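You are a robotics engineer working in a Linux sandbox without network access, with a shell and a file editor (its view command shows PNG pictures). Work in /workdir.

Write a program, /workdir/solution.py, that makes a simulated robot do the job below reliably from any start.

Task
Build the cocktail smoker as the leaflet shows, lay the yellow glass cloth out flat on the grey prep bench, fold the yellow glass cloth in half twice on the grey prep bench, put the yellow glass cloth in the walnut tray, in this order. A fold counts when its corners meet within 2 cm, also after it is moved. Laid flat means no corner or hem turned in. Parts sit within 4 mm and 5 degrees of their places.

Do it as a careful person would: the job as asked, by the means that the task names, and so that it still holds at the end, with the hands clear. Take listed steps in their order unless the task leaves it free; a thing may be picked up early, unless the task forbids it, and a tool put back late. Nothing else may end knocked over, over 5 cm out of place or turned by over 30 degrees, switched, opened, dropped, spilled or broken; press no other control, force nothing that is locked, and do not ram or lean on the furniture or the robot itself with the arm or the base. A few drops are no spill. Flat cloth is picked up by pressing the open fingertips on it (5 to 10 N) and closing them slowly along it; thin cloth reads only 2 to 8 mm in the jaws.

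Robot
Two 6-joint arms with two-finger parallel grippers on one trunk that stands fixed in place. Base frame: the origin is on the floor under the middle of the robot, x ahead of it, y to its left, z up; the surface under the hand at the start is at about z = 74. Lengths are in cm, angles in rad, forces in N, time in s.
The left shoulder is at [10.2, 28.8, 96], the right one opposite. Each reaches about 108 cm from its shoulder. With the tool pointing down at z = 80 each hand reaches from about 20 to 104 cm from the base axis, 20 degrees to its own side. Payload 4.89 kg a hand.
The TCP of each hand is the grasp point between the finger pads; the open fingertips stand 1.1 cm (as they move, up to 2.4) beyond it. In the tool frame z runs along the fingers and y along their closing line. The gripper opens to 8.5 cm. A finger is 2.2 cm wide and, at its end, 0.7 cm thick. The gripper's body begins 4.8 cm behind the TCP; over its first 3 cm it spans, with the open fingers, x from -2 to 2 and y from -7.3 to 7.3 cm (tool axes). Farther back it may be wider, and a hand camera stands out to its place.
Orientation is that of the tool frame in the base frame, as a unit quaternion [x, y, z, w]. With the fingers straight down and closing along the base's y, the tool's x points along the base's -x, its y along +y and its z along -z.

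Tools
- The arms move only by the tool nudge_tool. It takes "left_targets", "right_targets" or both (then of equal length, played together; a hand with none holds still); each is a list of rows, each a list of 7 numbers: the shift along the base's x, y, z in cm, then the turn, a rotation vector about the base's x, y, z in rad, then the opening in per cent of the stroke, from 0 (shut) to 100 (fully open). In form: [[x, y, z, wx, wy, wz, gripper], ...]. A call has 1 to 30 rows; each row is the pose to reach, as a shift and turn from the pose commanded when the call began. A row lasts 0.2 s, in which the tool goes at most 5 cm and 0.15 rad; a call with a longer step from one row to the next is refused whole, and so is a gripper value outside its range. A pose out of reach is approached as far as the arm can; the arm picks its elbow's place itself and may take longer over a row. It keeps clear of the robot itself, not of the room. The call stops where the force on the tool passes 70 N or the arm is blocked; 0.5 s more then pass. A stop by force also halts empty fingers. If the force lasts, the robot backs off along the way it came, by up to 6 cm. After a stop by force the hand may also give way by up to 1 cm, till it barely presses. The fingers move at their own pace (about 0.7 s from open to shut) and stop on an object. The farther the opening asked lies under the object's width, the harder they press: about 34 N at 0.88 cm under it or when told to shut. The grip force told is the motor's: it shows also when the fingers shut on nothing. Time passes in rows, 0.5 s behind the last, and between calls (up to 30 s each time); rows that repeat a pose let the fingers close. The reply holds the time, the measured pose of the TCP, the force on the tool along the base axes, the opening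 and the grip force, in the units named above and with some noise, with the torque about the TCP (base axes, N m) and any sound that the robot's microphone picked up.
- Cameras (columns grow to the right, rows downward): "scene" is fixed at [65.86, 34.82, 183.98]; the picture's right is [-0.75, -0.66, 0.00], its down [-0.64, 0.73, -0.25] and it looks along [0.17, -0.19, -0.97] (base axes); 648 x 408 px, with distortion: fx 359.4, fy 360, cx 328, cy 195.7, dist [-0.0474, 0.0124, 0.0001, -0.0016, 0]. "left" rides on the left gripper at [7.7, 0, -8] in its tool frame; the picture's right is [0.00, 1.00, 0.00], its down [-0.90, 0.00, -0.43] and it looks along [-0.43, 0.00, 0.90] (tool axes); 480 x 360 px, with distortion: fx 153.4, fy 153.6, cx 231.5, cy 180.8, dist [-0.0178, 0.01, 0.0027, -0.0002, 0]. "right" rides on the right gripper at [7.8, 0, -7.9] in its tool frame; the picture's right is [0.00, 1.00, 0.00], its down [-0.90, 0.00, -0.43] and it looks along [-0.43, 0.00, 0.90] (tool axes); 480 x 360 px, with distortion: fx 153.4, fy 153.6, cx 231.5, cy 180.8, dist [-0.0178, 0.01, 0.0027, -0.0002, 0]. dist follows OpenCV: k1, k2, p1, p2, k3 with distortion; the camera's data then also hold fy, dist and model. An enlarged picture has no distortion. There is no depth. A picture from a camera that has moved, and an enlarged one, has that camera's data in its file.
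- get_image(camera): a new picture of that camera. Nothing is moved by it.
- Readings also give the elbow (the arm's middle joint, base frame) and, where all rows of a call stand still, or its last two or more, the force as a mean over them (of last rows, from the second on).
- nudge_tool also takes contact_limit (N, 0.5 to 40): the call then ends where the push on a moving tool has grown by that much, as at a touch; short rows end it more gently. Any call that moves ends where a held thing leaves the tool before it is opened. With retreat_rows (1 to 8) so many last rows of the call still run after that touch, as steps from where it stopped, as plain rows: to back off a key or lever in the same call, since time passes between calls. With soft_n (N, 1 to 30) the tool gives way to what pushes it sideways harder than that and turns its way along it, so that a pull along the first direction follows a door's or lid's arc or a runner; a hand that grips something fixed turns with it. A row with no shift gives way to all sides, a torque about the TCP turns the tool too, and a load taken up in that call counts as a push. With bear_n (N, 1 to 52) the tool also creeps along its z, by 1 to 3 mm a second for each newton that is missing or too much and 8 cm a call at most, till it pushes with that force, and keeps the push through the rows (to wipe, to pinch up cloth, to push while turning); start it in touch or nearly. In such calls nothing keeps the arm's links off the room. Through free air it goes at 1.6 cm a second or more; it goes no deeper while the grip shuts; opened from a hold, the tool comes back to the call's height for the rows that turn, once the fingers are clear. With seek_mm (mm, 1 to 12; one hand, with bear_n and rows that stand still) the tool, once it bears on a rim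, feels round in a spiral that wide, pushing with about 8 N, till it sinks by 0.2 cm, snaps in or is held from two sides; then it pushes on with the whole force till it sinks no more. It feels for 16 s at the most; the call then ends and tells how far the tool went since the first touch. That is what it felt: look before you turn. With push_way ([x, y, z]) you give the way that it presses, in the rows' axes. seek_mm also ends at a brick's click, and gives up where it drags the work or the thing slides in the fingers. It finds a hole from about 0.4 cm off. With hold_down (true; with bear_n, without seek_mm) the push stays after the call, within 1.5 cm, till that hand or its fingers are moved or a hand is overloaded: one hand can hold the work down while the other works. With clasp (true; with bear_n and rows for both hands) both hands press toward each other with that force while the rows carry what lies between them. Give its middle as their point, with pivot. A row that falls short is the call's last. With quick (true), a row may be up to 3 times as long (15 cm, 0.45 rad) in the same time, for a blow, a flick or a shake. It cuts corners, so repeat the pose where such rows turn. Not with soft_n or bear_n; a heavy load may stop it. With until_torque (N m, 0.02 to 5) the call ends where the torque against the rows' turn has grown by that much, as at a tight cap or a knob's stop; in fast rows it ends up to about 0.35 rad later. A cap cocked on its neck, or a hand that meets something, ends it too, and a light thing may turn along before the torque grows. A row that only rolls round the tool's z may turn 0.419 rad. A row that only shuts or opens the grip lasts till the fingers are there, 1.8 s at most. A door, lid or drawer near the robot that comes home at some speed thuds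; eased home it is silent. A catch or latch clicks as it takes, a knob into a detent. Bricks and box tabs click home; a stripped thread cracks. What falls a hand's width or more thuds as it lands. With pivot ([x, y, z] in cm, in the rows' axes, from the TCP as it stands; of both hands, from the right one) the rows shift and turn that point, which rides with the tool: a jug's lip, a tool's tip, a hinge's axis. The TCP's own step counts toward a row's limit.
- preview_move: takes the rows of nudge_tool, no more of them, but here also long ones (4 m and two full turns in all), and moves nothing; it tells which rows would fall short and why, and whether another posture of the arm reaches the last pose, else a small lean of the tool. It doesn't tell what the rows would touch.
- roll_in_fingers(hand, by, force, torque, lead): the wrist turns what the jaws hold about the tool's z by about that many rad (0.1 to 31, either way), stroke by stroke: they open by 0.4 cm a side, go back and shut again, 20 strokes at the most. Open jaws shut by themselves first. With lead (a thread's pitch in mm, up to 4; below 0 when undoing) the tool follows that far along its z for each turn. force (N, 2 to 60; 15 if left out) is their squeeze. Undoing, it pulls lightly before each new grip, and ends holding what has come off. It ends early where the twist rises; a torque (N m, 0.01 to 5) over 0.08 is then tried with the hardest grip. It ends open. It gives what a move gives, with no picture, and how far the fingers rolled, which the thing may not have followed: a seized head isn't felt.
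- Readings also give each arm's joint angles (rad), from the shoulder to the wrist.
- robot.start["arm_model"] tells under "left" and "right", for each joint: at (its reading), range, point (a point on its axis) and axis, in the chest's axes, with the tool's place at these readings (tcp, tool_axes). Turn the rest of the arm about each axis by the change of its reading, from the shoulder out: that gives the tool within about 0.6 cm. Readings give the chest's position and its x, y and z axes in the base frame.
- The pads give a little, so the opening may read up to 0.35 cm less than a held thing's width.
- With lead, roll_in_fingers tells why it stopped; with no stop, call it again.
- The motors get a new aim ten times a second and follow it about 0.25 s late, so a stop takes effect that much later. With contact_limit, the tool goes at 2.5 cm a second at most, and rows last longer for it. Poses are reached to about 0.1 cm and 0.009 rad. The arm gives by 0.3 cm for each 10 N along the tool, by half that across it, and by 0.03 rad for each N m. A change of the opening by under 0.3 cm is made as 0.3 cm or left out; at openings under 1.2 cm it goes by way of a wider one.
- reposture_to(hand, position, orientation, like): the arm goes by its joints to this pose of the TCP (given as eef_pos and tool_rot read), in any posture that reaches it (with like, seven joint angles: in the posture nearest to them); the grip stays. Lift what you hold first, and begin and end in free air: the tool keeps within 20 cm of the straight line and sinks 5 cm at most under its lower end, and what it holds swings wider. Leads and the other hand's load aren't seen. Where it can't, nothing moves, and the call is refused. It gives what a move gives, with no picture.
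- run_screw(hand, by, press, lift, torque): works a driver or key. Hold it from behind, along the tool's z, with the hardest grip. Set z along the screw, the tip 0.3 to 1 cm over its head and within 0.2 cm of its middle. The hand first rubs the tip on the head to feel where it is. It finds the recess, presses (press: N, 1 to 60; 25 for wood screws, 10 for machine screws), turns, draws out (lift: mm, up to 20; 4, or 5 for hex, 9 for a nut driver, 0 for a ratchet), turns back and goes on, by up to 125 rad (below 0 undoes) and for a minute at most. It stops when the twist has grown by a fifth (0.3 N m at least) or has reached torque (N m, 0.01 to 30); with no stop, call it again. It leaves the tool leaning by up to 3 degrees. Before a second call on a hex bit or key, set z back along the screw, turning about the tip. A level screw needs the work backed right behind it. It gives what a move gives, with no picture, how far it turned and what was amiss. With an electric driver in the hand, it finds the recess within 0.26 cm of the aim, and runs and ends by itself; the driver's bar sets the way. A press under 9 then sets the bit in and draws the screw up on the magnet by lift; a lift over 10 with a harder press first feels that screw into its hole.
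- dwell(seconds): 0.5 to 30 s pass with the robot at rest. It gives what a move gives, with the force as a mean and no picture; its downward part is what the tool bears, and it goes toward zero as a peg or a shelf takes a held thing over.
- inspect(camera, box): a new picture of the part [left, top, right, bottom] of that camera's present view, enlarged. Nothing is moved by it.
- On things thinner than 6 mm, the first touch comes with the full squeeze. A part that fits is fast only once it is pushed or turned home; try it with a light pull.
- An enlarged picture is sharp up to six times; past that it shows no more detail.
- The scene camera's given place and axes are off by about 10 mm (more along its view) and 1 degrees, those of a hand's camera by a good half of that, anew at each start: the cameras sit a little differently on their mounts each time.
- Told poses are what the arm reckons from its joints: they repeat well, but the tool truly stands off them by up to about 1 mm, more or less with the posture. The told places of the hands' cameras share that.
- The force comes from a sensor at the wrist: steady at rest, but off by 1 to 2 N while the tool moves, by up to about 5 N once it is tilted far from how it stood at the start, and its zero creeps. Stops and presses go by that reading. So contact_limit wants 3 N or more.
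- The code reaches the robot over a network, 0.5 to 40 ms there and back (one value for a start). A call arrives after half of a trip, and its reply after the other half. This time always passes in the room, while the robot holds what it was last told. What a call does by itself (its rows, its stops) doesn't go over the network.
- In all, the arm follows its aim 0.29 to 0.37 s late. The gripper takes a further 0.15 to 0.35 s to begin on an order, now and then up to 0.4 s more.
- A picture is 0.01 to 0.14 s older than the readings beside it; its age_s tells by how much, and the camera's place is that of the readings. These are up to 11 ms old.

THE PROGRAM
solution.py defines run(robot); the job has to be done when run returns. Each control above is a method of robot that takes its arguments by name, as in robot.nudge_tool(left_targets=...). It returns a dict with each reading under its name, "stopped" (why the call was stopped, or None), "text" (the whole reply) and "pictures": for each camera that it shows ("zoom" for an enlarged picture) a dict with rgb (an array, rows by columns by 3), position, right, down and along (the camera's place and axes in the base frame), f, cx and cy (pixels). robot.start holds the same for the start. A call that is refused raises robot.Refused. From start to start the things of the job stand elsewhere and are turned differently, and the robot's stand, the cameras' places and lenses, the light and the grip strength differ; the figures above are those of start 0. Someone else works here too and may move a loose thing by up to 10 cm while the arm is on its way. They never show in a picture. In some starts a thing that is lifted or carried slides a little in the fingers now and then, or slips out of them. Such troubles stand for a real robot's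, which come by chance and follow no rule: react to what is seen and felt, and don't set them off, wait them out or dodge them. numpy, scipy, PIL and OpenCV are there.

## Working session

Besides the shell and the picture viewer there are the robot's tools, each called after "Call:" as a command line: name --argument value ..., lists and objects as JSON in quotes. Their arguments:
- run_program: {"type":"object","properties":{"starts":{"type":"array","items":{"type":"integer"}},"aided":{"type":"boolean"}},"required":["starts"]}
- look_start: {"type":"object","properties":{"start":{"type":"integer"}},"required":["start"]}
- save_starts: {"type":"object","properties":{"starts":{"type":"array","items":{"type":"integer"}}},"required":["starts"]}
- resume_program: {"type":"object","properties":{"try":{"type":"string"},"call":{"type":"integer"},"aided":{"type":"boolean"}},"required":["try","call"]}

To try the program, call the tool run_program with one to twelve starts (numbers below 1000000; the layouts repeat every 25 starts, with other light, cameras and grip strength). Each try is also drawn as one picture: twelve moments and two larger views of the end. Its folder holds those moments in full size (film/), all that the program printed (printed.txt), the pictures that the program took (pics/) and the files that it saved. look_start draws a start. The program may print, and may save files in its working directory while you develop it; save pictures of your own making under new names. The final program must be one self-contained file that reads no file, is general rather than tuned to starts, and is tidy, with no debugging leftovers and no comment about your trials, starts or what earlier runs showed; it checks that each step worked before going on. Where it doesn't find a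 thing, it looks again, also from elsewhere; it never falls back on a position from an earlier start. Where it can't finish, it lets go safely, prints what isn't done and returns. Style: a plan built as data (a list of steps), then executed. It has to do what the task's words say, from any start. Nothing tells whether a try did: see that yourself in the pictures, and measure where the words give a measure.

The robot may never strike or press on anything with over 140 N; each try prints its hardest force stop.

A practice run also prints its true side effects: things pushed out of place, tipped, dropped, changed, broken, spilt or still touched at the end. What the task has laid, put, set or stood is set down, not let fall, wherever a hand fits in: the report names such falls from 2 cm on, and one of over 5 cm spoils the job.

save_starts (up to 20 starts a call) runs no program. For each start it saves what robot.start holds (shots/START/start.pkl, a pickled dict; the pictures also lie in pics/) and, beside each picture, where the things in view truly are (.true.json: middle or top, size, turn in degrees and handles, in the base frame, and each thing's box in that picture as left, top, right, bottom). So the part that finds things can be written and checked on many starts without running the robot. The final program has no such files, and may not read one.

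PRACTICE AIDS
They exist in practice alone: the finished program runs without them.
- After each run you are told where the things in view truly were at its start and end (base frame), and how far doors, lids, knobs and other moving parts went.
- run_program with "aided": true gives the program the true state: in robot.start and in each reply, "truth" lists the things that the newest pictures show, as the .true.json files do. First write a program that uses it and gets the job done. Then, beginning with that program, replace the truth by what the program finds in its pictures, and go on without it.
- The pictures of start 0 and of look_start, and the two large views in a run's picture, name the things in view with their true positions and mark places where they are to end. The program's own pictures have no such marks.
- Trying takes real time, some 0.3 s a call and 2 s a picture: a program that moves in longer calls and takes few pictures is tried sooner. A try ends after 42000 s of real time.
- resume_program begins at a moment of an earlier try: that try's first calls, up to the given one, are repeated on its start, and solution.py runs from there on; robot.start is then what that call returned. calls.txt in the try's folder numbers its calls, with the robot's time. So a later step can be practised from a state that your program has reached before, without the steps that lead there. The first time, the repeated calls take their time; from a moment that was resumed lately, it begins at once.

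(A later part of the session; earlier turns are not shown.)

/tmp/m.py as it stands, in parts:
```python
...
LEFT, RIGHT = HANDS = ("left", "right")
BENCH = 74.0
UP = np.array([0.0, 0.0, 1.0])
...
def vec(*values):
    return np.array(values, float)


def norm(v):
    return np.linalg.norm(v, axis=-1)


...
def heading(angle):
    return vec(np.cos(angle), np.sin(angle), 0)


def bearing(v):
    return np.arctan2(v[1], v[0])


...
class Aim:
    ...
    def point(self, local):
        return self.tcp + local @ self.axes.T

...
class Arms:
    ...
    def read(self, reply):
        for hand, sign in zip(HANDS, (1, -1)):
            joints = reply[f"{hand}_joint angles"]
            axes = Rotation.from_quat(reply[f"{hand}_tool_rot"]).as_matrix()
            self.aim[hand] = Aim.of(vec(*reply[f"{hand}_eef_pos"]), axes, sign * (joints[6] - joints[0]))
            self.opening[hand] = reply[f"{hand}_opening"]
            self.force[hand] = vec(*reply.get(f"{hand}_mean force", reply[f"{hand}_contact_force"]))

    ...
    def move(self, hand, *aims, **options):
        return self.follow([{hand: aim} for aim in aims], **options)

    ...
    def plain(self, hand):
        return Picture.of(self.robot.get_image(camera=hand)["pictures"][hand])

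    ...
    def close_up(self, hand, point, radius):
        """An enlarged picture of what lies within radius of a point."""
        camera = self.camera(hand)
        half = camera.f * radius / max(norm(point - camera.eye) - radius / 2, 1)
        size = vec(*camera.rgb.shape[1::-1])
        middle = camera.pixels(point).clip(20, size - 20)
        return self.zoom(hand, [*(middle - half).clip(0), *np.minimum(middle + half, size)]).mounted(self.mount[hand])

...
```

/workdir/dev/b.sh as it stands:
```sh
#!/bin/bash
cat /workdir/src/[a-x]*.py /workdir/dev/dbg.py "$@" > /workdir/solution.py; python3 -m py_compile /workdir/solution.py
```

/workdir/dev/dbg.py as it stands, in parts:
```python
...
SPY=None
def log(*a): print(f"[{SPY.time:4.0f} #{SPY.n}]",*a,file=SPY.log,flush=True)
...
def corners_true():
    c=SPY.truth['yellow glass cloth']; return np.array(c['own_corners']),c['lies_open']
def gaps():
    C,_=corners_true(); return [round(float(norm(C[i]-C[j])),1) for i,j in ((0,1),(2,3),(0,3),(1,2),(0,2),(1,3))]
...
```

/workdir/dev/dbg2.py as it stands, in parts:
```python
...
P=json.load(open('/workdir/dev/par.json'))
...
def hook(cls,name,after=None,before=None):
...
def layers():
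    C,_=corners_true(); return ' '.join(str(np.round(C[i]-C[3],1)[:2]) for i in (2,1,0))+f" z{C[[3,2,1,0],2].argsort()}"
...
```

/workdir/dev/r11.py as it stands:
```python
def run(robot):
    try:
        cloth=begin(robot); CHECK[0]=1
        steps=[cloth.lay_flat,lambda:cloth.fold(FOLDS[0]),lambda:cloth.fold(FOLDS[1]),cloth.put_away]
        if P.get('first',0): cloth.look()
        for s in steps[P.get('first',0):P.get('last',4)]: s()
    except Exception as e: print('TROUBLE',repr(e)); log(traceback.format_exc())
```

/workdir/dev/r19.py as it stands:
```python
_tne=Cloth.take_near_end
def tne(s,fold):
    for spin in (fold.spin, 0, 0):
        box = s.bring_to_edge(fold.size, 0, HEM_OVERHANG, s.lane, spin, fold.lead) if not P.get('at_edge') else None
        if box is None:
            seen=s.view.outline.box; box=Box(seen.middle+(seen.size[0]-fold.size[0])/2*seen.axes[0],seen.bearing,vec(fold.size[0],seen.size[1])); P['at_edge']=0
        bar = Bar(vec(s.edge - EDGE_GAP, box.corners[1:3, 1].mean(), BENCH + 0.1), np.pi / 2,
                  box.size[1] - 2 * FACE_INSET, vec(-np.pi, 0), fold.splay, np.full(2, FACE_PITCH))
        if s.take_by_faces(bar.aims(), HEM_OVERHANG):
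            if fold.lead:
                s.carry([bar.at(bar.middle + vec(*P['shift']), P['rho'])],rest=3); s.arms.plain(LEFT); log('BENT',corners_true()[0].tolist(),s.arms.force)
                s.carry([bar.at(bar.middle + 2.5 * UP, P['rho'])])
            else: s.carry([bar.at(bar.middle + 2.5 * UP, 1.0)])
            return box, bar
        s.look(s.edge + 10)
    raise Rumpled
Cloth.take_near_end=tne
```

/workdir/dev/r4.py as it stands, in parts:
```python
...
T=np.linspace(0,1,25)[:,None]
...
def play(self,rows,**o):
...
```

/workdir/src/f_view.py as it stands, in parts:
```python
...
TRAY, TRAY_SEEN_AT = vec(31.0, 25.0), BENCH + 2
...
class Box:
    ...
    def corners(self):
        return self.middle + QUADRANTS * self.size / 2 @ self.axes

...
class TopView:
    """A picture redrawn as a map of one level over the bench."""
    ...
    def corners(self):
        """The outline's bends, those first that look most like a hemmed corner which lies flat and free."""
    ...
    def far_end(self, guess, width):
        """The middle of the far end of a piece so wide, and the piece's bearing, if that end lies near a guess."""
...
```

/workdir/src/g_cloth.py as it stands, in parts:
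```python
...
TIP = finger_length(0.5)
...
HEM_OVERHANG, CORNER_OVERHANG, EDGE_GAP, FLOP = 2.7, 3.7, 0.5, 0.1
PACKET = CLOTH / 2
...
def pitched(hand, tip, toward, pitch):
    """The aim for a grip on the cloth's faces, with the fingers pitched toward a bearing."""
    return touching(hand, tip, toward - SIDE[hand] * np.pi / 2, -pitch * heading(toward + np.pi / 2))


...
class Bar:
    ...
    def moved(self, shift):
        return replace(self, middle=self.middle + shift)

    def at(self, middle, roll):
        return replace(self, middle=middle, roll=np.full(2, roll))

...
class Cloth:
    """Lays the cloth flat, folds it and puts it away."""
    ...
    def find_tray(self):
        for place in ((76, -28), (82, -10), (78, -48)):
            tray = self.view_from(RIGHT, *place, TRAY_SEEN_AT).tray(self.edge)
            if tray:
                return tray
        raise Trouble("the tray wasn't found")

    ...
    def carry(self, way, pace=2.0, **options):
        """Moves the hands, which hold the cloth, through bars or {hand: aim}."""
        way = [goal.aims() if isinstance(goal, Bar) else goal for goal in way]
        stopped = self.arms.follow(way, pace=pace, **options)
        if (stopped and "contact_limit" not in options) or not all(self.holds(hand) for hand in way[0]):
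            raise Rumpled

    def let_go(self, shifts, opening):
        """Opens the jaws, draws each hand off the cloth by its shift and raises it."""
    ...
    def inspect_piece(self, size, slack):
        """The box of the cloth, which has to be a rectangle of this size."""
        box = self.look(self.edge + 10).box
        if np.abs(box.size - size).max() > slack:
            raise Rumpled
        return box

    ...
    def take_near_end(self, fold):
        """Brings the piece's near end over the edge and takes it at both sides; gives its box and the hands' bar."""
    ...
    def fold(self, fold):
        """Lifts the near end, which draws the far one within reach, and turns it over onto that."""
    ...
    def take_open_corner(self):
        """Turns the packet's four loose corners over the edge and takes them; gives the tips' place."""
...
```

Call:
resume_program --try "059_start13" --call 235 --aided true

```text
start 13: the program ran to its end; ended at 492 s after 5 calls; force stops 0; side effects: none; picture: runs/061_start13/film.png
truly, at the start (base frame, cm): serving slate middle [68.5, 44.1, 75.1], turned 103.0 degrees; small rocks glass middle [91.9, 58.7, 78.7], turned 71.0 degrees; oak smoker top middle [93.6, 41.3, 77.0], turned -69.0 degrees; steel burner cup middle [84.0, 52.8, 76.2], turned -170.0 degrees; dark smoker lid middle [83.6, 46.7, 75.9], turned -170.0 degrees; yellow glass cloth middle [81.9, 13.7, 76.0], its own corners [[84.1, 5.0, 74.1], [72.7, 12.8, 74.4], [70.1, 9.4, 74.4], [95.0, 17.1, 74.1]], 34% lying open; grey prep bench top [96.8, 17.3, 74.0], turned -90.0 degrees; cloth tray top [77.3, -23.7, 74.6], turned -81.0 degrees; walnut tray middle [77.3, -23.7, 75.3], turned -81.0 degrees
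truly, at the end (base frame, cm): serving slate middle [68.5, 44.1, 75.1], turned 103.0 degrees; small rocks glass middle [68.4, 44.0, 79.2], turned 71.0 degrees; oak smoker top middle [68.4, 44.0, 84.2], turned -70.0 degrees; dark smoker lid middle [68.6, 44.0, 87.3], turned -170.0 degrees; yellow glass cloth middle [74.1, 6.8, 74.0], its own corners [[93.9, -7.2, 74.1], [54.8, -6.7, 72.7], [55.6, 20.7, 72.2], [93.8, 20.3, 74.1]], 100% lying open; grey prep bench top [96.8, 17.3, 74.0], turned -90.0 degrees; cloth tray top [77.3, -23.7, 74.6], turned -81.0 degrees; small white bowl middle [65.3, -47.2, 75.4], turned 180.0 degrees; cedar block middle [78.3, -54.2, 78.9], turned -90.0 degrees; walnut tray middle [77.3, -23.7, 75.3], turned -81.0 degrees
TROUBLE NameError("name 'FOLDS' is not defined")
```

```bash
cd /workdir && cut -c1-260 runs/061_start13/log.txt; ls runs/061_start13/pics | grep -v scene | tail -12 | grep png
```

```text
[ 492 #2] look area 1051 box [74.67  6.77] -0.00 [38.16 27.52] m0.66 [([56.0, 20.7], 0.8), ([93.6, -7.0], 1.7), ([93.2, 20.6], 2.0), ([55.2, -6.8], 4.7)] TRUE ([[93.9, -7.2, 74.1], [54.8, -6.7, 72.7], [55.6, 20.7, 72.2], [93.8, 20.3, 74.1]], 1.0)
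[ 492 #2] Traceback (most recent call last):
  File "solution.py", line 1676, in run
    for s in steps[P.get('first',0):P.get('last',4)]: s()
                                                      ~^^
  File "solution.py", line 1674, in <lambda>
    steps=[cloth.lay_flat,lambda:cloth.fold(FOLDS[0]),lambda:cloth.fold(FOLDS[1]),cloth.put_away]
                                            ^^^^^
NameError: name 'FOLDS' is not defined

275_left.png
276_right.png
280_zoom.png
```

```bash
cd /workdir && echo "FOLDS=(FIRST_FOLD,SECOND_FOLD)" >> dev/dbg2.py && dev/b.sh dev/r4.py dev/dbg2.py dev/r19.py dev/r11.py
```

```text
(no output)
```

Call:
resume_program --try "059_start13" --call 235 --aided true

```text
start 13: the program ran to its end; ended at 542 s after 23 calls; force stops 0; side effects: none; picture: runs/062_start13/film.png
truly, at the start (base frame, cm): serving slate middle [68.5, 44.1, 75.1], turned 103.0 degrees; small rocks glass middle [91.9, 58.7, 78.7], turned 71.0 degrees; oak smoker top middle [93.6, 41.3, 77.0], turned -69.0 degrees; steel burner cup middle [84.0, 52.8, 76.2], turned -170.0 degrees; dark smoker lid middle [83.6, 46.7, 75.9], turned -170.0 degrees; yellow glass cloth middle [81.9, 13.7, 76.0], its own corners [[84.1, 5.0, 74.1], [72.7, 12.8, 74.4], [70.1, 9.4, 74.4], [95.0, 17.1, 74.1]], 34% lying open; grey prep bench top [96.8, 17.3, 74.0], turned -90.0 degrees; cloth tray top [77.3, -23.7, 74.6], turned -81.0 degrees; walnut tray middle [77.3, -23.7, 75.3], turned -81.0 degrees
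truly, at the end (base frame, cm): serving slate middle [68.5, 44.1, 75.1], turned 103.0 degrees; small rocks glass middle [68.4, 44.0, 79.2], turned 71.0 degrees; oak smoker top middle [68.4, 44.0, 84.2], turned -70.0 degrees; dark smoker lid middle [68.6, 44.0, 87.3], turned -170.0 degrees; yellow glass cloth middle [71.1, 6.3, 74.3], its own corners [[80.2, -7.4, 74.1], [80.9, -7.1, 74.2], [80.9, 19.3, 75.3], [80.1, 20.2, 74.1]], 50% lying open; grey prep bench top [96.8, 17.3, 74.0], turned -90.0 degrees; cloth tray top [77.3, -23.7, 74.6], turned -81.0 degrees; small white bowl middle [65.3, -47.2, 75.4], turned 180.0 degrees; cedar block middle [78.3, -54.2, 78.9], turned -90.0 degrees; walnut tray middle [77.3, -23.7, 75.3], turned -81.0 degrees
```

```bash
cd /workdir && cut -c1-260 runs/062_start13/log.txt; ls runs/062_start13/pics | grep -v scene | tail -12 | grep png
```

```text
[ 492 #2] look area 1052 box [74.68  6.77] -0.00 [38.17 27.53] m0.67 [([56.0, 20.7], 0.9), ([93.6, -7.0], 1.7), ([93.3, 20.6], 2.1), ([55.3, -6.9], 5.1)] TRUE ([[93.9, -7.2, 74.1], [54.8, -6.7, 72.7], [55.6, 20.7, 72.2], [93.8, 20.3, 74.1]], 1.0)
[ 512 #7] FACES True [0.2, 0.2] 
[ 515 #8] BENT [[92.1, -7.9, 74.1], [55.9, -6.4, 76.5], [56.1, 19.8, 76.6], [92.3, 19.7, 74.1]] {'left': array([ 0.83, -0.48,  7.35]), 'right': array([-0.74,  0.68,  1.16])}
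[ 520 #10] far [80.1   6.86] (array([80.3 ,  6.52, 74.  ]), np.float64(-0.0039588378753642635)) [[80.2, -7.3, 74.1], [54.5, -6.3, 93.2], [54.5, 19.8, 92.9], [79.9, 20.2, 74.1]]
[ 542 #17] look area 544 box [70.88  6.43] 1.56 [27.76 19.49] m0.84 [([80.6, -7.2], 1.9), ([61.6, 21.1], 2.1), ([61.3, -8.3], 2.5), ([81.6, 19.0], 3.6)] TRUE ([[80.2, -7.4, 74.1], [80.9, -7.1, 74.2], [80.9, 19.3, 75.3], [80.1, 20.2, 74.1]], 0.5)
[ 542 #17] FOLD [0.7 0.3 0.1] [ 0.8 -0.9  1.2]  [27.76 19.49]
276_left.png
277_right.png
280_zoom.png
288_left.png
291_zoom.png
300_zoom.png
```

```bash
cd /workdir && python3 - <<'E'
import cv2,numpy as np
a=cv2.imread('runs/062_start13/pics/300_zoom.png'); b=cv2.imread('runs/059_start13/pics/291_zoom.png'); c=cv2.imread('runs/062_start13/pics/288_left.png')
f=lambda im:cv2.resize(im[170:290,230:390],None,fx=3,fy=3,interpolation=cv2.INTER_CUBIC)
cv2.imwrite('view/a.png',np.hstack([f(b),f(a),cv2.resize(c[120:240,150:310],None,fx=3,fy=3,interpolation=cv2.INTER_CUBIC)]))
E
```

```text
(no output)
```

View /workdir/view/a.png

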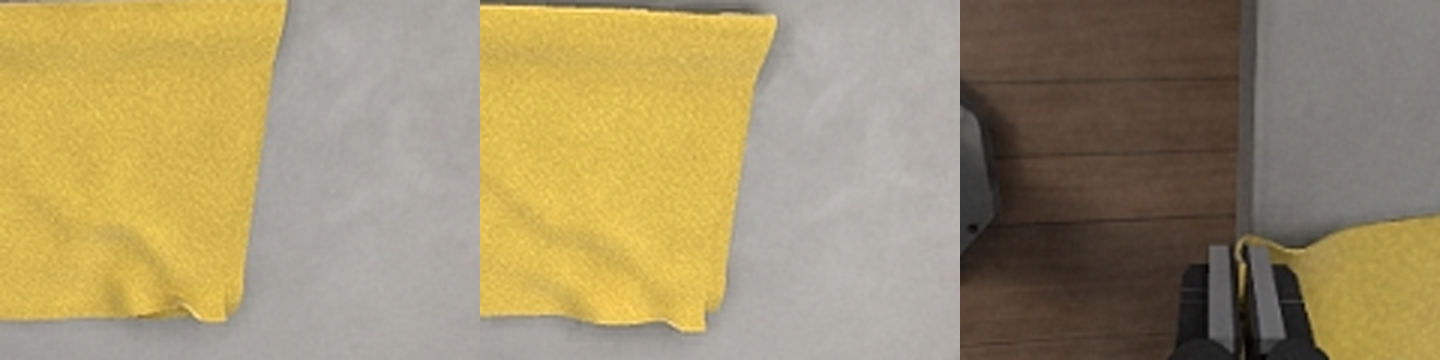

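```bash
cd /workdir && for f in runs/04[5-9]_start*/log.txt runs/05[0-8]_start*/log.txt; do d=$(dirname $f); l=$(grep -m1 'PINCH right' $f); [ -n "$l" ] || continue; echo "$(basename $d) $(grep -m1 -oE '(PINCH_OPENING|HEAP_PINCH).* = .*' $d/solution.py | sed 's/.*= //' | cut -c1-14) $(grep -m1 -oE '\+ [0-9.]+ \* heading\(yaw\)' $d/solution.py | cut -c1-5) | $(echo $l | sed -E 's/\[ *[0-9]+ #[0-9]+\] PINCH//') | $(grep -A3 -m1 'PINCH right' $f | grep -m1 look | sed -E 's/.*TRUE \(//' | cut -c1-100) | $(grep -A1 -m1 SPREAD $f | grep -oE 'area [0-9]+')"; done | cut -c1-210
```

```text
049_start0 4.4, 5.5, 1.1 + 1.5 |  right 0.28 [71.36 -3.32 79.06] | [[86.4, -10.6, 74.1], [75.9, -21.0, 74.1], [77.6, -23.2, 89.7], [70.4, -1.6, 74.1]], 0.29) | area 973
049_start1 4.4, 5.5, 1.1 + 1.5 |  right 0.27 [71.28 6.69 79.04] | [[84.9, -3.7, 74.1], [78.2, -17.4, 74.7], [77.5, -17.1, 89.6], [68.0, 3.8, 74.1]], 0.27) | area 1023
049_start10 4.4, 5.5, 1.1 + 1.5 |  right 0.28 [71.24 11.68 78.96] | [[85.5, 1.9, 74.1], [76.4, -16.9, 74.7], [77.5, -18.8, 89.6], [65.3, 1.6, 74.1]], 0.39) | area 1024
049_start2 4.4, 5.5, 1.1 + 1.5 |  right 0.21 [71.31 6.46 79.04] | [[86.6, -1.5, 74.1], [74.3, -18.7, 77.0], [76.3, -19.5, 90.1], [67.4, 0.7, 74.1]], 0.35) | area 1026
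049_start20 4.4, 5.5, 1.1 + 1.5 |  right 0.22 [71.43 -3.52 79.05] | [[78.6, -20.3, 74.1], [79.7, -23.3, 90.5], [76.3, -23.6, 91.7], [67.5, -5.1, 74.1]], 0.24) | area 508
049_start4 4.4, 5.5, 1.1 + 1.5 |  right 0.16 [71.28 -3.38 78.91] | [[86.6, -10.4, 74.1], [73.5, -19.7, 76.5], [76.4, -25.1, 91.8], [69.7, -2.0, 74.1]], 0.34) | area 1045
049_start5 4.4, 5.5, 1.1 + 1.5 |  right 0.27 [71.22 6.65 79.08] | [[85.6, -2.0, 74.1], [74.9, -11.3, 74.7], [76.3, -19.6, 90.4], [70.5, 4.0, 74.1]], 0.32) | area 1014
049_start6 4.4, 5.5, 1.1 + 1.5 |  right 0.15 [71.29 -3.48 79.11] | [[87.2, -10.2, 74.1], [72.7, -24.5, 76.2], [76.7, -26.1, 91.8], [68.9, -3.3, 74.1]], 0.4) | area 983
049_start8 4.4, 5.5, 1.1 + 1.5 |  right 0.27 [71.19 1.59 78.96] | [[87.7, -4.7, 74.1], [75.7, -15.9, 74.1], [77.6, -19.3, 89.7], [69.4, 3.0, 74.1]], 0.34) | area 1038
049_start9 4.4, 5.5, 1.1 + 1.5 |  right 0.32 [76.39 11.83 79. ] | [[87.3, -7.7, 74.1], [84.6, -19.6, 90.5], [82.4, -19.3, 89.5], [69.9, -2.0, 74.1]], 0.25) | area 566
052_start1 4.4, 6.5, 1.1, + 1.5 |  right 0.27 [71.26 6.72 79.15] | [[85.0, -4.2, 74.1], [79.6, -18.2, 74.7], [77.6, -17.0, 89.5], [67.6, 3.5, 74.1]], 0.27) | area 1029
052_start10 4.4, 6.5, 1.1, + 1.5 |  right 0.28 [71.37 11.6 78.93] | [[85.5, 1.6, 74.1], [75.8, -17.7, 74.7], [77.4, -18.6, 89.6], [65.9, 1.5, 74.1]], 0.38) | area 1028
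052_start12 4.4, 6.5, 1.1, + 1.5 |  right 0.2 [71.29 -3.47 79.08] | [[86.4, -10.8, 74.1], [72.0, -23.1, 74.7], [76.4, -26.1, 91.8], [68.8, -4.1, 74.1]], 0.36) | area 1050
052_start2 4.4, 6.5, 1.1, + 1.5 |  right 0.21 [71.24 6.42 79.04] | [[87.3, -0.9, 74.1], [77.3, -16.2, 74.1], [76.1, -19.7, 90.8], [67.7, 2.1, 74.1]], 0.41) | area 1049
052_start20 4.4, 6.5, 1.1, + 1.5 |  right 0.25 [71.39 -3.47 79.04] | [[87.8, -9.9, 74.1], [76.4, -23.9, 74.1], [77.5, -23.1, 89.6], [69.6, 0.0, 74.1]], 0.41) | area 1032
052_start5 4.4, 6.5, 1.1, + 1.5 |  right 0.27 [71.25 6.54 79.08] | [[86.1, -0.4, 74.1], [76.4, -18.0, 74.1], [77.6, -19.3, 89.5], [65.3, 2.5, 74.1]], 0.44) | area 1029
052_start8 4.4, 6.5, 1.1, + 1.5 |  right 0.27 [71.22 1.58 79.04] | [[86.9, -4.9, 74.1], [77.4, -16.6, 74.1], [77.5, -19.4, 89.6], [69.9, 3.6, 74.1]], 0.33) | area 1039
052_start9 4.4, 6.5, 1.1, + 1.5 |  right 0.27 [76.4 11.75 78.98] | [[85.1, -7.7, 74.1], [84.3, -19.6, 90.8], [82.4, -19.3, 89.6], [70.4, -1.7, 74.1]], 0.24) | area 531
054_start12 4.4, 5.5, 1.1, + 1.2 |  right 0.28 [70.81 -3.56 79.09] | [[87.3, -9.7, 74.1], [71.3, -18.5, 74.7], [77.5, -26.1, 91.7], [69.6, -3.2, 74.1]], 0.33) | area 1027
054_start14 4.4, 5.5, 1.1, + 1.2 |  right 0.27 [71.02 6.42 79.08] | [[87.6, -0.2, 74.1], [72.9, -15.1, 76.5], [78.4, -19.3, 89.6], [67.6, 2.7, 74.1]], 0.41) | area 924
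054_start2 4.4, 5.5, 1.1, + 1.2 |  right 0.21 [71.04 6.46 78.93] | [[85.8, -2.7, 74.1], [76.8, -17.0, 74.1], [78.4, -19.6, 90.3], [68.9, 2.5, 74.1]], 0.34) | area 985
054_start20 4.4, 5.5, 1.1, + 1.2 |  right 0.25 [71.01 -3.62 79.09] | [[87.5, -10.3, 74.1], [75.0, -20.9, 74.1], [77.9, -23.1, 89.9], [69.9, -0.5, 74.1]], 0.38) | area 1046
054_start8 4.4, 5.5, 1.1, + 1.2 |  right 0.27 [70.9 1.5 79.04] | [[88.3, -0.9, 74.1], [82.7, -13.9, 74.1], [77.8, -19.5, 89.7], [67.4, -1.0, 74.1]], 0.3) | area 1015
054_start9 4.4, 5.5, 1.1, + 1.2 |  right 0.27 [76.08 11.82 78.86] | [[86.2, -6.9, 74.1], [84.9, -19.4, 90.1], [82.7, -19.3, 89.6], [69.9, -0.8, 74.1]], 0.27) | area 520
055_start0 4.4, 1.2  |  right 0.15 [70.91 -3.35 79.09] |  | 
055_start1 4.4, 1.2  |  right 0.24 [70.76 5.54 78.9 ] |  | 
055_start10 4.4, 1.2  |  right 0.21 [71.25 10.95 78.95] |  | 
055_start12 4.4, 1.2  |  right 0.28 [70.28 -4.09 79.06] |  | 
055_start14 4.4, 1.2  |  right 0.23 [70.77 5.52 79.06] |  | 
055_start17 4.4, 1.2  |  right 0.22 [70.96 -3.72 79.08] |  | 
055_start2 4.4, 1.2  |  right 0.21 [70.76 5.29 79. ] |  | 
055_start20 4.4, 1.2  |  right 0.29 [71.17 -3.03 79.08] |  | 
055_start4 4.4, 1.2  |  right 0.24 [71.06 -3.96 79.07] |  | 
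055_start5 4.4, 1.2  |  right 0.21 [71.11 6.67 79.05] |  | 
055_start6 4.4, 1.2  |  right 0.28 [70.98 -3.79 79.09] |  | 
055_start9 4.4, 1.2  |  right 0.27 [75.85 11.1 79. ] |  | 
056_start0 3.4, 1.0  |  right 0.25 [70.82 -4.07 79.03] | [[75.3, 8.0, 74.1], [78.1, -18.0, 74.1], [75.9, -31.8, 88.4], [77.8, -8.9, 74.1]], 0.39) | 
056_start1 3.4, 1.0  |  right 0.24 [70.79 6.11 78.99] | [[74.6, 11.7, 74.2], [78.2, -9.1, 75.9], [75.8, -20.0, 87.9], [78.3, 5.7, 74.7]], 0.34) | 
056_start10 3.4, 1.0  |  right 0.24 [70.72 10.98 78.99] | [[81.4, 10.6, 74.3], [72.7, -8.5, 77.6], [75.1, -22.8, 87.9], [69.7, 8.4, 74.1]], 0.33) | 
056_start9 3.4, 1.0  |  right 0.27 [75.82 11.14 78.98] | [[85.7, 7.6, 74.6], [79.0, -8.8, 78.1], [79.9, -24.0, 87.9], [76.3, 7.6, 74.1]], 0.37) | 
057_start0 3.4, 1.0  |  right 0.35 c2@0.7 [70.9 -3.99 79.09] | [[85.7, 4.2, 74.1], [84.1, 3.2, 75.2], [74.3, 1.4, 74.3], [75.0, -0.7, 74.1]], 0.21) | area 296
057_start1 3.4, 1.0  |  right 0.27 c2@0.8 [70.82 6.08 78.95] | [[84.0, 3.9, 74.1], [82.4, 5.5, 76.3], [74.9, 7.5, 74.4], [74.7, 13.3, 74.1]], 0.17) | area 579
057_start10 3.4, 1.0  |  right 0.28 c2@0.8 [70.73 10.95 78.99] | [[84.6, 3.2, 74.1], [81.6, 7.8, 76.3], [75.2, 5.2, 74.5], [74.5, 8.4, 74.1]], 0.18) | area 618
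057_start4 3.4, 1.0  |  right 0.24 c2@0.4 [70.92 -3.98 78.98] | [[83.2, -4.9, 74.1], [78.0, 3.8, 75.2], [73.7, 1.3, 74.1], [77.0, 8.8, 74.1]], 0.16) | area 341
057_start5 3.4, 1.0  |  right 0.27 c2@0.3 [70.63 5.93 79.01] | [[84.2, 1.4, 74.1], [78.3, 9.1, 75.4], [73.8, 6.1, 74.9], [75.4, 13.2, 74.1]], 0.16) | area 575
057_start6 3.4, 1.0  |  right 0.25 c2@0.6 [70.99 -4.04 79.05] | [[87.8, -9.3, 74.1], [75.3, -19.0, 74.1], [78.8, -26.1, 89.9], [68.5, -2.0, 74.1]], 0.38) | area 744
057_start9 3.4, 1.0  |  right 0.27 c2@1.0 [75.76 11.06 78.89] | [[91.0, 1.0, 74.1], [79.2, -16.9, 74.7], [83.2, -20.0, 89.9], [72.3, 1.0, 74.1]], 0.38) | area 1039
058_start0 3.8, 4.4, 1.1  |  right 0.28 c2@1.1 [71.05 -3.56 78.99] | [[85.8, 0.5, 74.1], [86.5, 4.3, 74.6], [74.5, 0.9, 74.1], [75.7, 1.3, 74.1]], 0.22) | area 501
058_start1 3.8, 4.4, 1.1  |  right 0.27 c2@0.9 [70.9 6.38 78.97] | [[85.1, 3.7, 74.1], [79.5, 7.0, 75.5], [74.2, 6.1, 74.1], [75.7, 11.7, 74.1]], 0.17) | area 431
058_start10 3.8, 4.4, 1.1  |  right 0.28 c2@0.9 [70.75 11.23 78.98] | [[81.5, 2.0, 74.1], [79.9, 8.4, 76.2], [74.8, 6.2, 74.1], [76.4, 10.1, 74.1]], 0.19) | area 987
058_start109 3.8, 4.4, 1.1  |  right 0.29 c2@0.5 [75.9 11.27 78.99] | [[89.1, -0.8, 74.1], [78.5, -13.5, 75.4], [83.5, -20.1, 89.9], [73.0, 1.3, 74.1]], 0.33) | area 1040
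058_start4 3.8, 4.4, 1.1  |  right 0.29 c2@1.0 [70.99 -3.71 79. ] | [[86.7, 2.5, 74.1], [85.2, 3.0, 75.5], [75.2, 0.6, 74.1], [74.3, 0.8, 74.1]], 0.18) | area 411
058_start6 3.8, 4.4, 1.1  |  right 0.28 c2@0.8 [71.09 -3.78 79.11] | [[87.3, -10.1, 74.1], [71.7, -21.5, 75.2], [78.7, -26.2, 89.9], [70.2, -4.4, 74.1]], 0.35) | area 1029
058_start9 3.8, 4.4, 1.1  |  right 0.27 c2@1.0 [75.88 11.41 78.9 ] | [[88.6, -0.3, 74.1], [78.2, -18.8, 74.7], [83.0, -20.0, 89.9], [72.8, -0.7, 74.1]], 0.35) | area 1000
```

```bash
cd /workdir && python3 - <<'E'
import glob,ast,numpy as np
np.set_printoptions(precision=1,suppress=True,linewidth=200)
for d in sorted(glob.glob('runs/05[49]_start*')):
    L=open(d+'/log.txt').read().split('\n')
    far=[i for i,l in enumerate(L) if '] far ' in l and '[[' in l]
    if len(far)!=4: continue
    l=L[far[0]]; C=np.array(ast.literal_eval(l[l.index('[['):])); H=C[C[:,2]>80]; H=H[np.argsort(H[:,1])]
    e=[l for l in L[:far[0]] if 'EDGE' in l][-1]; B=np.array(ast.literal_eval(e[e.index('[['):e.index(']]')+2])); T=np.array(ast.literal_eval(e[e.index(']]')+3:]))[:2]; T=T[np.argsort(T[:,1])]
    f=[l for l in L if 'FOLD' in l][0]
    print(d[5:],'box',B[2,1],B[1,1],'hang',T[:,1],T[:,2],'held',H[:,1],H[:,2],'d',round(H[1,1]-H[0,1],1),'in',round(H[0,1]-B[2,1],1),round(B[1,1]-H[1,1],1),f[f.index('FOLD'):][:42])
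E
```

```text
054_start12 box -8.9 18.6 hang [-8.3 19.1] [72.2 73.2] held [-7.7 18.9] [91.8 92.9] d 26.6 in 1.2 -0.3 FOLD [-0.9  0.4  1. ] [-0.8  0.3  0.6]  [2
054_start14 box -8.7 18.8 hang [-8.5 18.8] [73.1 72.6] held [-8.3 18.4] [93.2 93.1] d 26.7 in 0.4 0.4 FOLD [-0.4  0.   0.7] [ 0.1 -0.2  0.6]  [2
054_start2 box -8.6 18.9 hang [-8.6 19. ] [72.6 72.3] held [-8.2 17.9] [93.1 93.3] d 26.1 in 0.4 1.0 FOLD [-0.5  0.   0.2] [ 0.1 -0.7  0.6]  [2
054_start20 box -8.7 18.8 hang [-8.5 18.9] [72.8 72.5] held [-8.2 17.7] [93.1 93.4] d 25.9 in 0.5 1.1 FOLD [-0.1  0.4  0.2] [ 0.  -0.4  0.6]  [2
054_start8 box -8.8 18.7 hang [-8.6 18.9] [72.9 73.6] held [-8.4 18.7] [93.2 92.4] d 27.1 in 0.4 0.0 FOLD [-0.4  0.3  0.2] [-0.5 -0.1  1.1]  [2
059_start11 box -1.9 25.6 hang [-1.5 25.9] [72.6 72.3] held [-1.3 25.8] [93.2 93.2] d 27.1 in 0.6 -0.2 FOLD [-0.1  0.2  0.5] [0.2 0.  0.7]  [27.8
059_start13 box -6.8 20.7 hang [-6.7 20.7] [72.7 72.2] held [-6.4 19.7] [93.1 92.9] d 26.1 in 0.4 1.0 FOLD [-0.7  0.1  0.2] [-0.5 -1.1  1.7]  [2
059_start15 box -13.1 14.3 hang [-13.2  14.4] [73.  72.2] held [-12.8  13.1] [93.  93.3] d 25.9 in 0.3 1.2 FOLD [-0.6 -0.3  0.1] [ 0.1 -0.9  0.7]  [2
059_start16 box -1.3 26.2 hang [-1.2 26.1] [72.4 71.9] held [-0.4 24.8] [93.2 92.1] d 25.2 in 0.9 1.4 FOLD [0.1 0.4 0.4] [ 0.1 -0.6  1.4]  [27.7
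059_start18 box -8.6 18.8 hang [-8.5 18.8] [72.8 72.1] held [-8.2 18.2] [93. 91.] d 26.4 in 0.4 0.6 FOLD [-0.3  0.1  0.2] [-1.3 -0.6  1.7]  [2
059_start21 box -13.9 13.7 hang [-13.7  13.6] [72.7 72.3] held [-13.4  13.3] [93.8 93.5] d 26.7 in 0.5 0.4 FOLD [-0.3  0.   0.2] [ 0.1 -1.1  1.5]  [2
059_start22 box -13.8 13.8 hang [-13.7  13.6] [72.9 72.4] held [-13.4  12.3] [93.4 93.9] d 25.7 in 0.4 1.5 FOLD [-0.4  0.1  0.2] [ 0.4 -1.1  1.3]  [2
059_start7 box -1.0 26.4 hang [-0.8 26.6] [72.7 72.4] held [-0.7 26.4] [93.  93.2] d 27.1 in 0.3 0.0 FOLD [-0.4  0.1  0.2] [ 0.1 -0.2  0.7]  [2
```

```bash
cd /workdir && cat > dev/r20.py <<'E'
def fold2(s, fold):
        box, bar = s.take_near_end(fold)
        half = fold.size[0] / 2
        depth = bar.middle[0] - box.corners[1:3, 0].mean()
        radius = half - depth
        crease = vec(s.edge + 23.4 - half, bar.middle[1], BENCH)
        way=[bar.at(crease + radius * vec(ahead, 0, 0.95), roll) for ahead, roll in ((-0.48, 0.45), (-0.33, 0))]
        s.carry(way, 1.8)
        if P.get('stretch'):
            log('before',bar.length,s.arms.force); SPY.get_image(camera='scene'); log(corners_true()[0].tolist())
            s.carry([replace(way[-1],length=bar.length+2.4)],pace=0.12,contact_limit=3)
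            L=norm(s.arms.aim[LEFT].point(TIP * UP) - s.arms.aim[RIGHT].point(TIP * UP))
            log('after',L,s.arms.force); SPY.get_image(camera='scene'); log(corners_true()[0].tolist())
            bar=replace(bar,length=L-P['stretch'])
        guess = crease + vec(half, 0, 0)
        far = TopView(s.arms.close_up(LEFT, guess, 20)).far_end(guess, box.size[1])
        if not far:
            raise Rumpled
        onward = heading(far[1])
        end = far[0] - (depth + FLOP) * onward
        bar = replace(bar, bearing=bar.bearing + far[1] + box.bearing)
        s.carry([bar.at(end + radius * (0.56 * UP - 0.5 * onward), -0.3), bar.at(end + 1.7 * UP, -0.45)], pace=1.5)
        SPY.get_image(camera='scene'); log('laid',depth,corners_true()[0].tolist(),s.arms.force)
        s.let_go({hand: onward for hand in HANDS}, 2.5)
        s.inspect_piece(vec(fold.size[1], half), 1.8)
Cloth.fold=fold2; hook(Cloth,'fold',folded)
E
sed -i "s/if fold.lead:/if fold.lead and 'rho' in P:/" dev/r19.py
echo '{"first":1,"last":2,"at_edge":1,"stretch":0.3}' > dev/par.json; dev/b.sh dev/r4.py dev/dbg2.py dev/r19.py dev/r20.py dev/r11.py
```

```text
(no output)
```

Call:
resume_program --try "059_start13" --call 235 --aided true

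```text
start 13: the program ran to its end; ended at 542 s after 25 calls; force stops 0; side effects: none; picture: runs/063_start13/film.png
truly, at the start (base frame, cm): serving slate middle [68.5, 44.1, 75.1], turned 103.0 degrees; small rocks glass middle [91.9, 58.7, 78.7], turned 71.0 degrees; oak smoker top middle [93.6, 41.3, 77.0], turned -69.0 degrees; steel burner cup middle [84.0, 52.8, 76.2], turned -170.0 degrees; dark smoker lid middle [83.6, 46.7, 75.9], turned -170.0 degrees; yellow glass cloth middle [81.9, 13.7, 76.0], its own corners [[84.1, 5.0, 74.1], [72.7, 12.8, 74.4], [70.1, 9.4, 74.4], [95.0, 17.1, 74.1]], 34% lying open; grey prep bench top [96.8, 17.3, 74.0], turned -90.0 degrees; cloth tray top [77.3, -23.7, 74.6], turned -81.0 degrees; walnut tray middle [77.3, -23.7, 75.3], turned -81.0 degrees
truly, at the end (base frame, cm): serving slate middle [68.5, 44.1, 75.1], turned 103.0 degrees; small rocks glass middle [68.4, 44.0, 79.2], turned 71.0 degrees; oak smoker top middle [68.4, 44.0, 84.2], turned -70.0 degrees; dark smoker lid middle [68.6, 44.0, 87.3], turned -170.0 degrees; yellow glass cloth middle [71.1, 6.3, 74.3], its own corners [[80.5, -7.3, 74.1], [81.0, -6.9, 74.2], [80.4, 19.8, 75.6], [79.8, 20.2, 74.1]], 51% lying open; grey prep bench top [96.8, 17.3, 74.0], turned -90.0 degrees; cloth tray top [77.3, -23.7, 74.6], turned -81.0 degrees; small white bowl middle [65.3, -47.2, 75.4], turned 180.0 degrees; cedar block middle [78.3, -54.2, 78.9], turned -90.0 degrees; walnut tray middle [77.3, -23.7, 75.3], turned -81.0 degrees
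```

```bash
cd /workdir && grep -v look runs/063_start13/log.txt | cut -c1-260
```

```text
[ 512 #7] FACES True [0.2, 0.2] 
[ 517 #9] before 23.14068634732505 {'left': array([-0.3, -0.3,  0.6]), 'right': array([-0.3,  0.3, -0.4])}
[ 517 #9] [[80.1, -7.3, 74.1], [54.5, -6.4, 93.2], [54.5, 19.8, 92.7], [79.7, 20.2, 74.1]]
[ 519 #10] after 24.323351792223278 {'left': array([ 0. , -2.7,  0.4]), 'right': array([0.1, 2.4, 0.2])}
[ 519 #10] [[80.1, -7.3, 74.1], [54.4, -7.0, 93.3], [54.5, 20.4, 92.7], [79.7, 20.2, 74.1]]
[ 519 #10] far [80.1   6.86] (array([80.09,  6.56, 74.  ]), np.float64(0.006109549197765213)) [[80.1, -7.3, 74.1], [54.4, -7.0, 93.3], [54.5, 20.4, 92.7], [79.7, 20.2, 74.1]]
[ 524 #11] laid 1.9280429669369497 [[80.5, -7.3, 74.1], [79.1, -7.2, 77.7], [78.8, 19.9, 77.3], [79.7, 20.2, 74.1]] {'left': array([ 0.1, -1. ,  0.3]), 'right': array([-2.4,  0.2,  1.6])}
[ 542 #17] FOLD [0.5 0.4 0.1] [ 0.6 -0.4  1.5]  [27.76 19.4 ]
```

```bash
cd /workdir && sed -i "s/box=Box(seen.middle+(seen.size\[0\]-fold.size\[0\])\/2\*seen.axes\[0\]/box=Box(seen.middle+((seen.size[0]-fold.size[0])\/2-0.25)*seen.axes[0]/" dev/r19.py; echo '{"first":1,"last":4,"at_edge":1,"stretch":0.1,"rho":0.1,"shift":[0,0,0.6]}' > dev/par.json; dev/b.sh dev/r4.py dev/dbg2.py dev/r19.py dev/r20.py dev/r11.py
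```

```text
(no output)
```

Call:
resume_program --try "059_start13" --call 235 --aided true

```text
start 13: the program ran to its end; ended at 696 s after 84 calls; force stops 0; side effects: none; picture: runs/064_start13/film.png
truly, at the start (base frame, cm): serving slate middle [68.5, 44.1, 75.1], turned 103.0 degrees; small rocks glass middle [91.9, 58.7, 78.7], turned 71.0 degrees; oak smoker top middle [93.6, 41.3, 77.0], turned -69.0 degrees; steel burner cup middle [84.0, 52.8, 76.2], turned -170.0 degrees; dark smoker lid middle [83.6, 46.7, 75.9], turned -170.0 degrees; yellow glass cloth middle [81.9, 13.7, 76.0], its own corners [[84.1, 5.0, 74.1], [72.7, 12.8, 74.4], [70.1, 9.4, 74.4], [95.0, 17.1, 74.1]], 34% lying open; grey prep bench top [96.8, 17.3, 74.0], turned -90.0 degrees; cloth tray top [77.3, -23.7, 74.6], turned -81.0 degrees; walnut tray middle [77.3, -23.7, 75.3], turned -81.0 degrees
truly, at the end (base frame, cm): serving slate middle [68.5, 44.1, 75.1], turned 103.0 degrees; oak smoker top middle [68.4, 44.0, 84.2], turned -70.0 degrees; dark smoker lid middle [68.6, 44.0, 87.3], turned -170.0 degrees; yellow glass cloth middle [77.3, -25.0, 75.0], its own corners [[69.0, -32.1, 75.6], [69.5, -32.9, 75.3], [69.3, -33.3, 75.2], [69.9, -33.5, 74.7]], 27% lying open; grey prep bench top [96.8, 17.3, 74.0], turned -90.0 degrees; cloth tray top [77.3, -23.7, 74.6], turned -81.0 degrees; walnut tray middle [77.3, -23.7, 75.3], turned -81.0 degrees; cedar block middle [78.3, -54.2, 78.9], turned -90.0 degrees; small white bowl middle [65.3, -47.2, 75.4], turned 180.0 degrees; red t-shirt middle [107.9, -23.2, 78.2], its own corners (two of the hem, then the upper outer ends) [[95.6, -23.4, 74.4], [109.4, -21.2, 74.1], [98.7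, -35.8, 74.2], [100.6, -17.1, 74.1]], the middle of its top edge [120.8, -26.2, 74.4], 13% lying open; smoker board middle [89.7, 49.3, 74.4], turned -80.0 degrees; folded red t-shirt middle [91.4, -56.5, 76.9], turned -89.0 degrees; folded red t-shirt middle [90.8, -55.9, 75.0], turned -91.0 degrees
```

```bash
cd /workdir && grep -v look runs/064_start13/log.txt | cut -c1-230; echo '{"first":1,"last":4,"at_edge":1,"stretch":0.1}' > dev/par.json
```

```text
[ 512 #7] FACES True [0.2, 0.2] 
[ 515 #8] BENT [[92.4, -7.3, 74.1], [55.9, -6.4, 76.7], [56.0, 19.7, 76.5], [91.9, 20.3, 74.1]] {'left': array([-0.68, -0.31,  0.05]), 'right': array([-0.32,  0.93,  0.43])}
[ 520 #10] before 23.134282894269326 {'left': array([-0.2, -0.5,  0.2]), 'right': array([-0.7,  0.5, -0.8])}
[ 520 #10] [[80.6, -7.4, 74.1], [54.5, -6.5, 92.9], [54.6, 19.7, 92.8], [80.3, 20.1, 74.1]]
[ 522 #11] after 24.256273736974258 {'left': array([-0.2, -2.2,  0. ]), 'right': array([ 0.2,  2.3, -0.2])}
[ 522 #11] [[80.6, -7.4, 74.1], [54.6, -7.0, 93.0], [54.6, 20.3, 92.8], [80.3, 20.1, 74.1]]
[ 522 #11] far [80.1   6.87] (array([80.64,  6.37, 74.  ]), np.float64(-0.0031857947253693133)) [[80.6, -7.4, 74.1], [54.6, -7.0, 93.0], [54.6, 20.3, 92.8], [80.3, 20.1, 74.1]]
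[ 527 #12] laid 2.181886566525577 [[80.9, -7.5, 74.1], [79.2, -7.4, 77.7], [79.3, 19.7, 77.5], [80.3, 20.1, 74.1]] {'left': array([ 0.1, -1.5,  0.9]), 'right': array([-2.3,  1.5,  1.7])}
[ 544 #18] FOLD [0.2 0.4 0.1] [ 0.7 -0.6  1.2]  [27.91 19.49]
[ 544 #18] SHOVE [-3.06  0.55] -1.56
[ 568 #27] EDGE [3.2 2.2] 2.7 [[81.4, 17.4], [53.5, 15.9], [54.5, -3.5], [82.4, -2.0]] [[55.4, -3.6, 73.2], [55.7, -3.8, 73.9], [82.1, -2.2, 75.3], [82.6, -1.5, 74.1]]
[ 588 #32] FACES True [0.61, 0.23] 
[ 593 #34] before 15.092479187819512 {'left': array([-0.3, -0.4,  0.2]), 'right': array([-0.4,  0.2,  0. ])}
[ 593 #34] [[62.7, -3.2, 86.6], [62.8, -2.9, 86.4], [81.3, -2.0, 75.3], [81.8, -1.3, 74.1]]
[ 595 #35] after 15.480552498618824 {'left': array([-0.1, -1.7,  0.3]), 'right': array([-0.2,  1.9,  0.2])}
[ 595 #35] [[62.7, -3.4, 86.6], [62.8, -3.1, 86.4], [81.3, -2.0, 75.3], [81.8, -1.3, 74.1]]
[ 595 #35] far [80.1   6.19] (array([81.19,  7.52, 74.  ]), np.float64(0.0929175761109366)) [[62.7, -3.4, 86.6], [62.8, -3.1, 86.4], [81.3, -2.0, 75.3], [81.8, -1.3, 74.1]]
[ 599 #36] laid 2.1837268006706765 [[80.8, -2.2, 77.2], [80.8, -1.9, 77.0], [82.9, -1.6, 74.7], [83.1, -1.0, 74.1]] {'left': array([ 0.1, -2. ,  0.5]), 'right': array([-2.5,  1.7,  2.3])}
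[ 617 #42] FOLD [-0.3 -0.6] [-0.3 -0.5] [-0.9 -0.9] z[0 1 2 3] 1.5 [20.23 13.97]
[ 619 #43] TRAY [ 76.5 -24.1] 0.16 [77.3, -23.7, 75.3] 9.0
[ 619 #43] SHOVE [-9.73 -2.1 ] -2.28
[ 647 #52] EDGE [ 3.6 -4.1] 3.1 [[77.7, 5.3], [60.8, 16.5], [53.1, 4.8], [69.9, -6.4]] [[53.5, 5.0, 74.2], [53.6, 5.0, 74.4], [53.7, 5.7, 74.7], [54.4, 4.3, 72.8]]
[ 666 #57] FACES True [0.49] 
[ 696 #65] STOWED [-0.6  0.2] [-0.4  0.6] [-0.9  1.4] z[0 1 2 3] 1.9
```

Call:
resume_program --try "059_start13" --call 235 --aided true

```text
start 13: the program ran to its end; ended at 694 s after 82 calls; force stops 0; side effects: none; picture: runs/065_start13/film.png
truly, at the start (base frame, cm): serving slate middle [68.5, 44.1, 75.1], turned 103.0 degrees; small rocks glass middle [91.9, 58.7, 78.7], turned 71.0 degrees; oak smoker top middle [93.6, 41.3, 77.0], turned -69.0 degrees; steel burner cup middle [84.0, 52.8, 76.2], turned -170.0 degrees; dark smoker lid middle [83.6, 46.7, 75.9], turned -170.0 degrees; yellow glass cloth middle [81.9, 13.7, 76.0], its own corners [[84.1, 5.0, 74.1], [72.7, 12.8, 74.4], [70.1, 9.4, 74.4], [95.0, 17.1, 74.1]], 34% lying open; grey prep bench top [96.8, 17.3, 74.0], turned -90.0 degrees; cloth tray top [77.3, -23.7, 74.6], turned -81.0 degrees; walnut tray middle [77.3, -23.7, 75.3], turned -81.0 degrees
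truly, at the end (base frame, cm): serving slate middle [68.5, 44.1, 75.1], turned 103.0 degrees; small rocks glass middle [68.4, 44.0, 79.2], turned 71.0 degrees; oak smoker top middle [68.4, 44.0, 84.2], turned -70.0 degrees; dark smoker lid middle [68.6, 44.0, 87.3], turned -170.0 degrees; yellow glass cloth middle [76.9, -24.5, 75.0], its own corners [[69.5, -32.6, 75.6], [69.7, -33.1, 75.4], [69.5, -33.2, 75.3], [70.0, -33.4, 74.7]], 27% lying open; grey prep bench top [96.8, 17.3, 74.0], turned -90.0 degrees; cloth tray top [77.3, -23.7, 74.6], turned -81.0 degrees; walnut tray middle [77.3, -23.7, 75.3], turned -81.0 degrees; cedar block middle [78.3, -54.2, 78.9], turned -90.0 degrees; small white bowl middle [65.3, -47.2, 75.4], turned 180.0 degrees; red t-shirt middle [107.9, -23.2, 78.2], its own corners (two of the hem, then the upper outer ends) [[95.6, -23.4, 74.4], [109.4, -21.2, 74.1], [98.7, -35.8, 74.2], [100.6, -17.1, 74.1]], the middle of its top edge [120.8, -26.2, 74.4], 13% lying open; smoker board middle [89.7, 49.3, 74.4], turned -80.0 degrees; folded red t-shirt middle [91.4, -56.5, 76.9], turned -89.0 degrees; folded red t-shirt middle [90.8, -55.9, 75.0], turned -91.0 degrees
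```

```bash
cd /workdir && grep -v look runs/065_start13/log.txt | cut -c1-230
```

```text
[ 512 #7] FACES True [0.23, 0.2] 
[ 517 #9] before 23.12702442533353 {'left': array([-0.2, -0.3,  0.6]), 'right': array([-0.4,  0.1, -0.4])}
[ 517 #9] [[80.6, -7.2, 74.1], [54.6, -6.4, 92.9], [54.6, 19.8, 92.5], [80.1, 20.2, 74.1]]
[ 519 #10] after 24.28693453573313 {'left': array([ 0.2, -2.4,  0.4]), 'right': array([-0.1,  2.4,  0. ])}
[ 519 #10] [[80.6, -7.2, 74.1], [54.6, -6.9, 93.0], [54.7, 20.4, 92.4], [80.1, 20.2, 74.1]]
[ 519 #10] far [80.1   6.86] (array([80.53,  6.59, 74.  ]), np.float64(0.009463733147882642)) [[80.6, -7.2, 74.1], [54.6, -6.9, 93.0], [54.7, 20.4, 92.4], [80.1, 20.2, 74.1]]
[ 524 #11] laid 2.1854446118130895 [[81.1, -7.2, 74.1], [79.3, -7.2, 77.8], [78.9, 20.1, 77.3], [80.1, 20.3, 74.1]] {'left': array([-0.2, -1.9,  0.2]), 'right': array([-2.2,  1.5,  1.4])}
[ 542 #17] FOLD [0.3 0.4 0.2] [ 0.3 -0.4  1.6]  [27.88 19.59]
[ 542 #17] SHOVE [-3.08  0.41] -1.58
[ 566 #26] EDGE [3.  2.5] 2.5 [[81.6, 16.8], [53.7, 16.0], [54.2, -3.5], [82.1, -2.8]] [[55.3, -3.5, 72.8], [55.3, -3.7, 73.7], [81.8, -2.7, 75.7], [82.3, -2.2, 74.1]]
[ 587 #31] FACES True [0.32, 0.32] 
[ 591 #33] before 15.194736827989166 {'left': array([-0.1,  0. , -0.1]), 'right': array([-0.8,  0.2, -0.3])}
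[ 591 #33] [[62.6, -2.9, 87.0], [62.7, -2.8, 86.7], [80.8, -2.3, 75.6], [81.3, -1.9, 74.1]]
[ 593 #34] after 15.507018409266632 {'left': array([-0.2, -1.8,  0.1]), 'right': array([-0.9,  1.5,  0. ])}
[ 593 #34] [[62.7, -3.1, 87.0], [62.8, -3.0, 86.6], [80.8, -2.3, 75.6], [81.3, -1.9, 74.1]]
[ 593 #34] far [80.1   6.25] (array([80.86,  6.89, 74.  ]), np.float64(0.0643678617062353)) [[62.7, -3.1, 87.0], [62.8, -3.0, 86.6], [80.8, -2.3, 75.6], [81.3, -1.9, 74.1]]
[ 596 #35] laid 2.2374590027241723 [[80.1, -2.5, 77.8], [80.0, -2.4, 77.3], [82.2, -2.1, 75.0], [82.4, -1.7, 74.1]] {'left': array([-0.3, -2. ,  1.1]), 'right': array([-2.2,  1.5,  1.4])}
[ 614 #41] FOLD [-0.2 -0.6] [-0.2 -0.6] [-0.3 -0.8] z[0 1 2 3] 1.1 [20.08 13.95]
[ 617 #42] TRAY [ 76.5 -24.1] 0.16 [77.3, -23.7, 75.3] 9.0
[ 617 #42] SHOVE [-9.79 -1.8 ] -2.22
[ 645 #51] EDGE [ 3.5 -4.1] 3.1 [[77.6, 5.5], [60.8, 16.4], [53.2, 4.8], [70.0, -6.2]] [[53.6, 5.1, 74.4], [53.7, 4.9, 74.3], [53.7, 4.8, 74.1], [54.6, 4.3, 72.8]]
[ 663 #56] FACES True [0.49] 
[ 694 #64] STOWED [-0.5  0.2] [-0.3  0.3] [-0.5  0.8] z[0 1 2 3] 1.3
```

```bash
cd /workdir && cat > dev/r21.py <<'E'
def offs(tag,s):
    SPY.get_image(camera='scene'); C,_=corners_true(); a=s.arms.aim[RIGHT]; t=a.point(TIP*UP)
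    log(tag,'tool frame',' '.join(str(np.round((C[i]-t)@a.axes,1)) for i in (3,2,1,0)),'|',layers(),max(gaps()),(C[[3,2,1,0],2]-74).round(1))
def put_away2(s):
        arms, hang = s.arms, norm(PACKET) - CORNER_OVERHANG
        tray = s.find_tray()
        tip = s.take_open_corner(); offs('gripped',s)
        s.carry([{RIGHT: pitched(RIGHT, tip + vec(ahead, 0, height), 0, pitch)}
                    for ahead, height, pitch in ((0, 3, 1), (5, 12, 0.5), (12, hang + 7, 0))])
        s.carry([{RIGHT: pitched(RIGHT, tray.middle + vec(6, -6, hang + 7), 0, 0)}], pace=2.5); offs('hanging',s)
        tray = TopView(arms.plain(RIGHT), TRAY_SEEN_AT).tray(s.edge) or tray
        toward = tray.bearing + bearing(PACKET)
        end = tray.middle + (norm(PACKET) / 2 - hang) * heading(toward) + 0.6 * UP
        way = [{RIGHT: pitched(RIGHT, end + behind * heading(toward) + height * UP, toward, pitch)}
               for behind, height, pitch in ((hang + 7, hang + 6, 0), (hang + 7, hang + 2.5, 0), (hang - 2, hang - 2, 0),
                                             (hang / 2 - 1, hang / 2 - 0.5, 0.3), (0, P.get('h',1.5), P.get('p',0.55)))]
        s.carry(way, pace=1.5); offs('laid',s)
        op=P.get('op',2.5)
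        arms.play({RIGHT: [(arms.aim[RIGHT], op)] * 4}); offs('opened',s)
        for b,h in P.get('out',[[1,1.5],[1,8]]):
            arms.move(RIGHT,way[-1][RIGHT].moved(-b*heading(toward)+h*UP),pace=1.5); offs('out',s)
        log('STOWED',layers(),max(gaps()))
Cloth.put_away=put_away2
E
echo '{"first":3,"last":4}' > dev/par.json; dev/b.sh dev/r4.py dev/dbg2.py dev/r21.py dev/r11.py; awk '$2>610 && $2<618' runs/065_start13/calls.txt
```

```text
289 614.2 s nudge_tool
290 614.2 s inspect
291 616.8 s nudge_tool
292 616.8 s inspect
```

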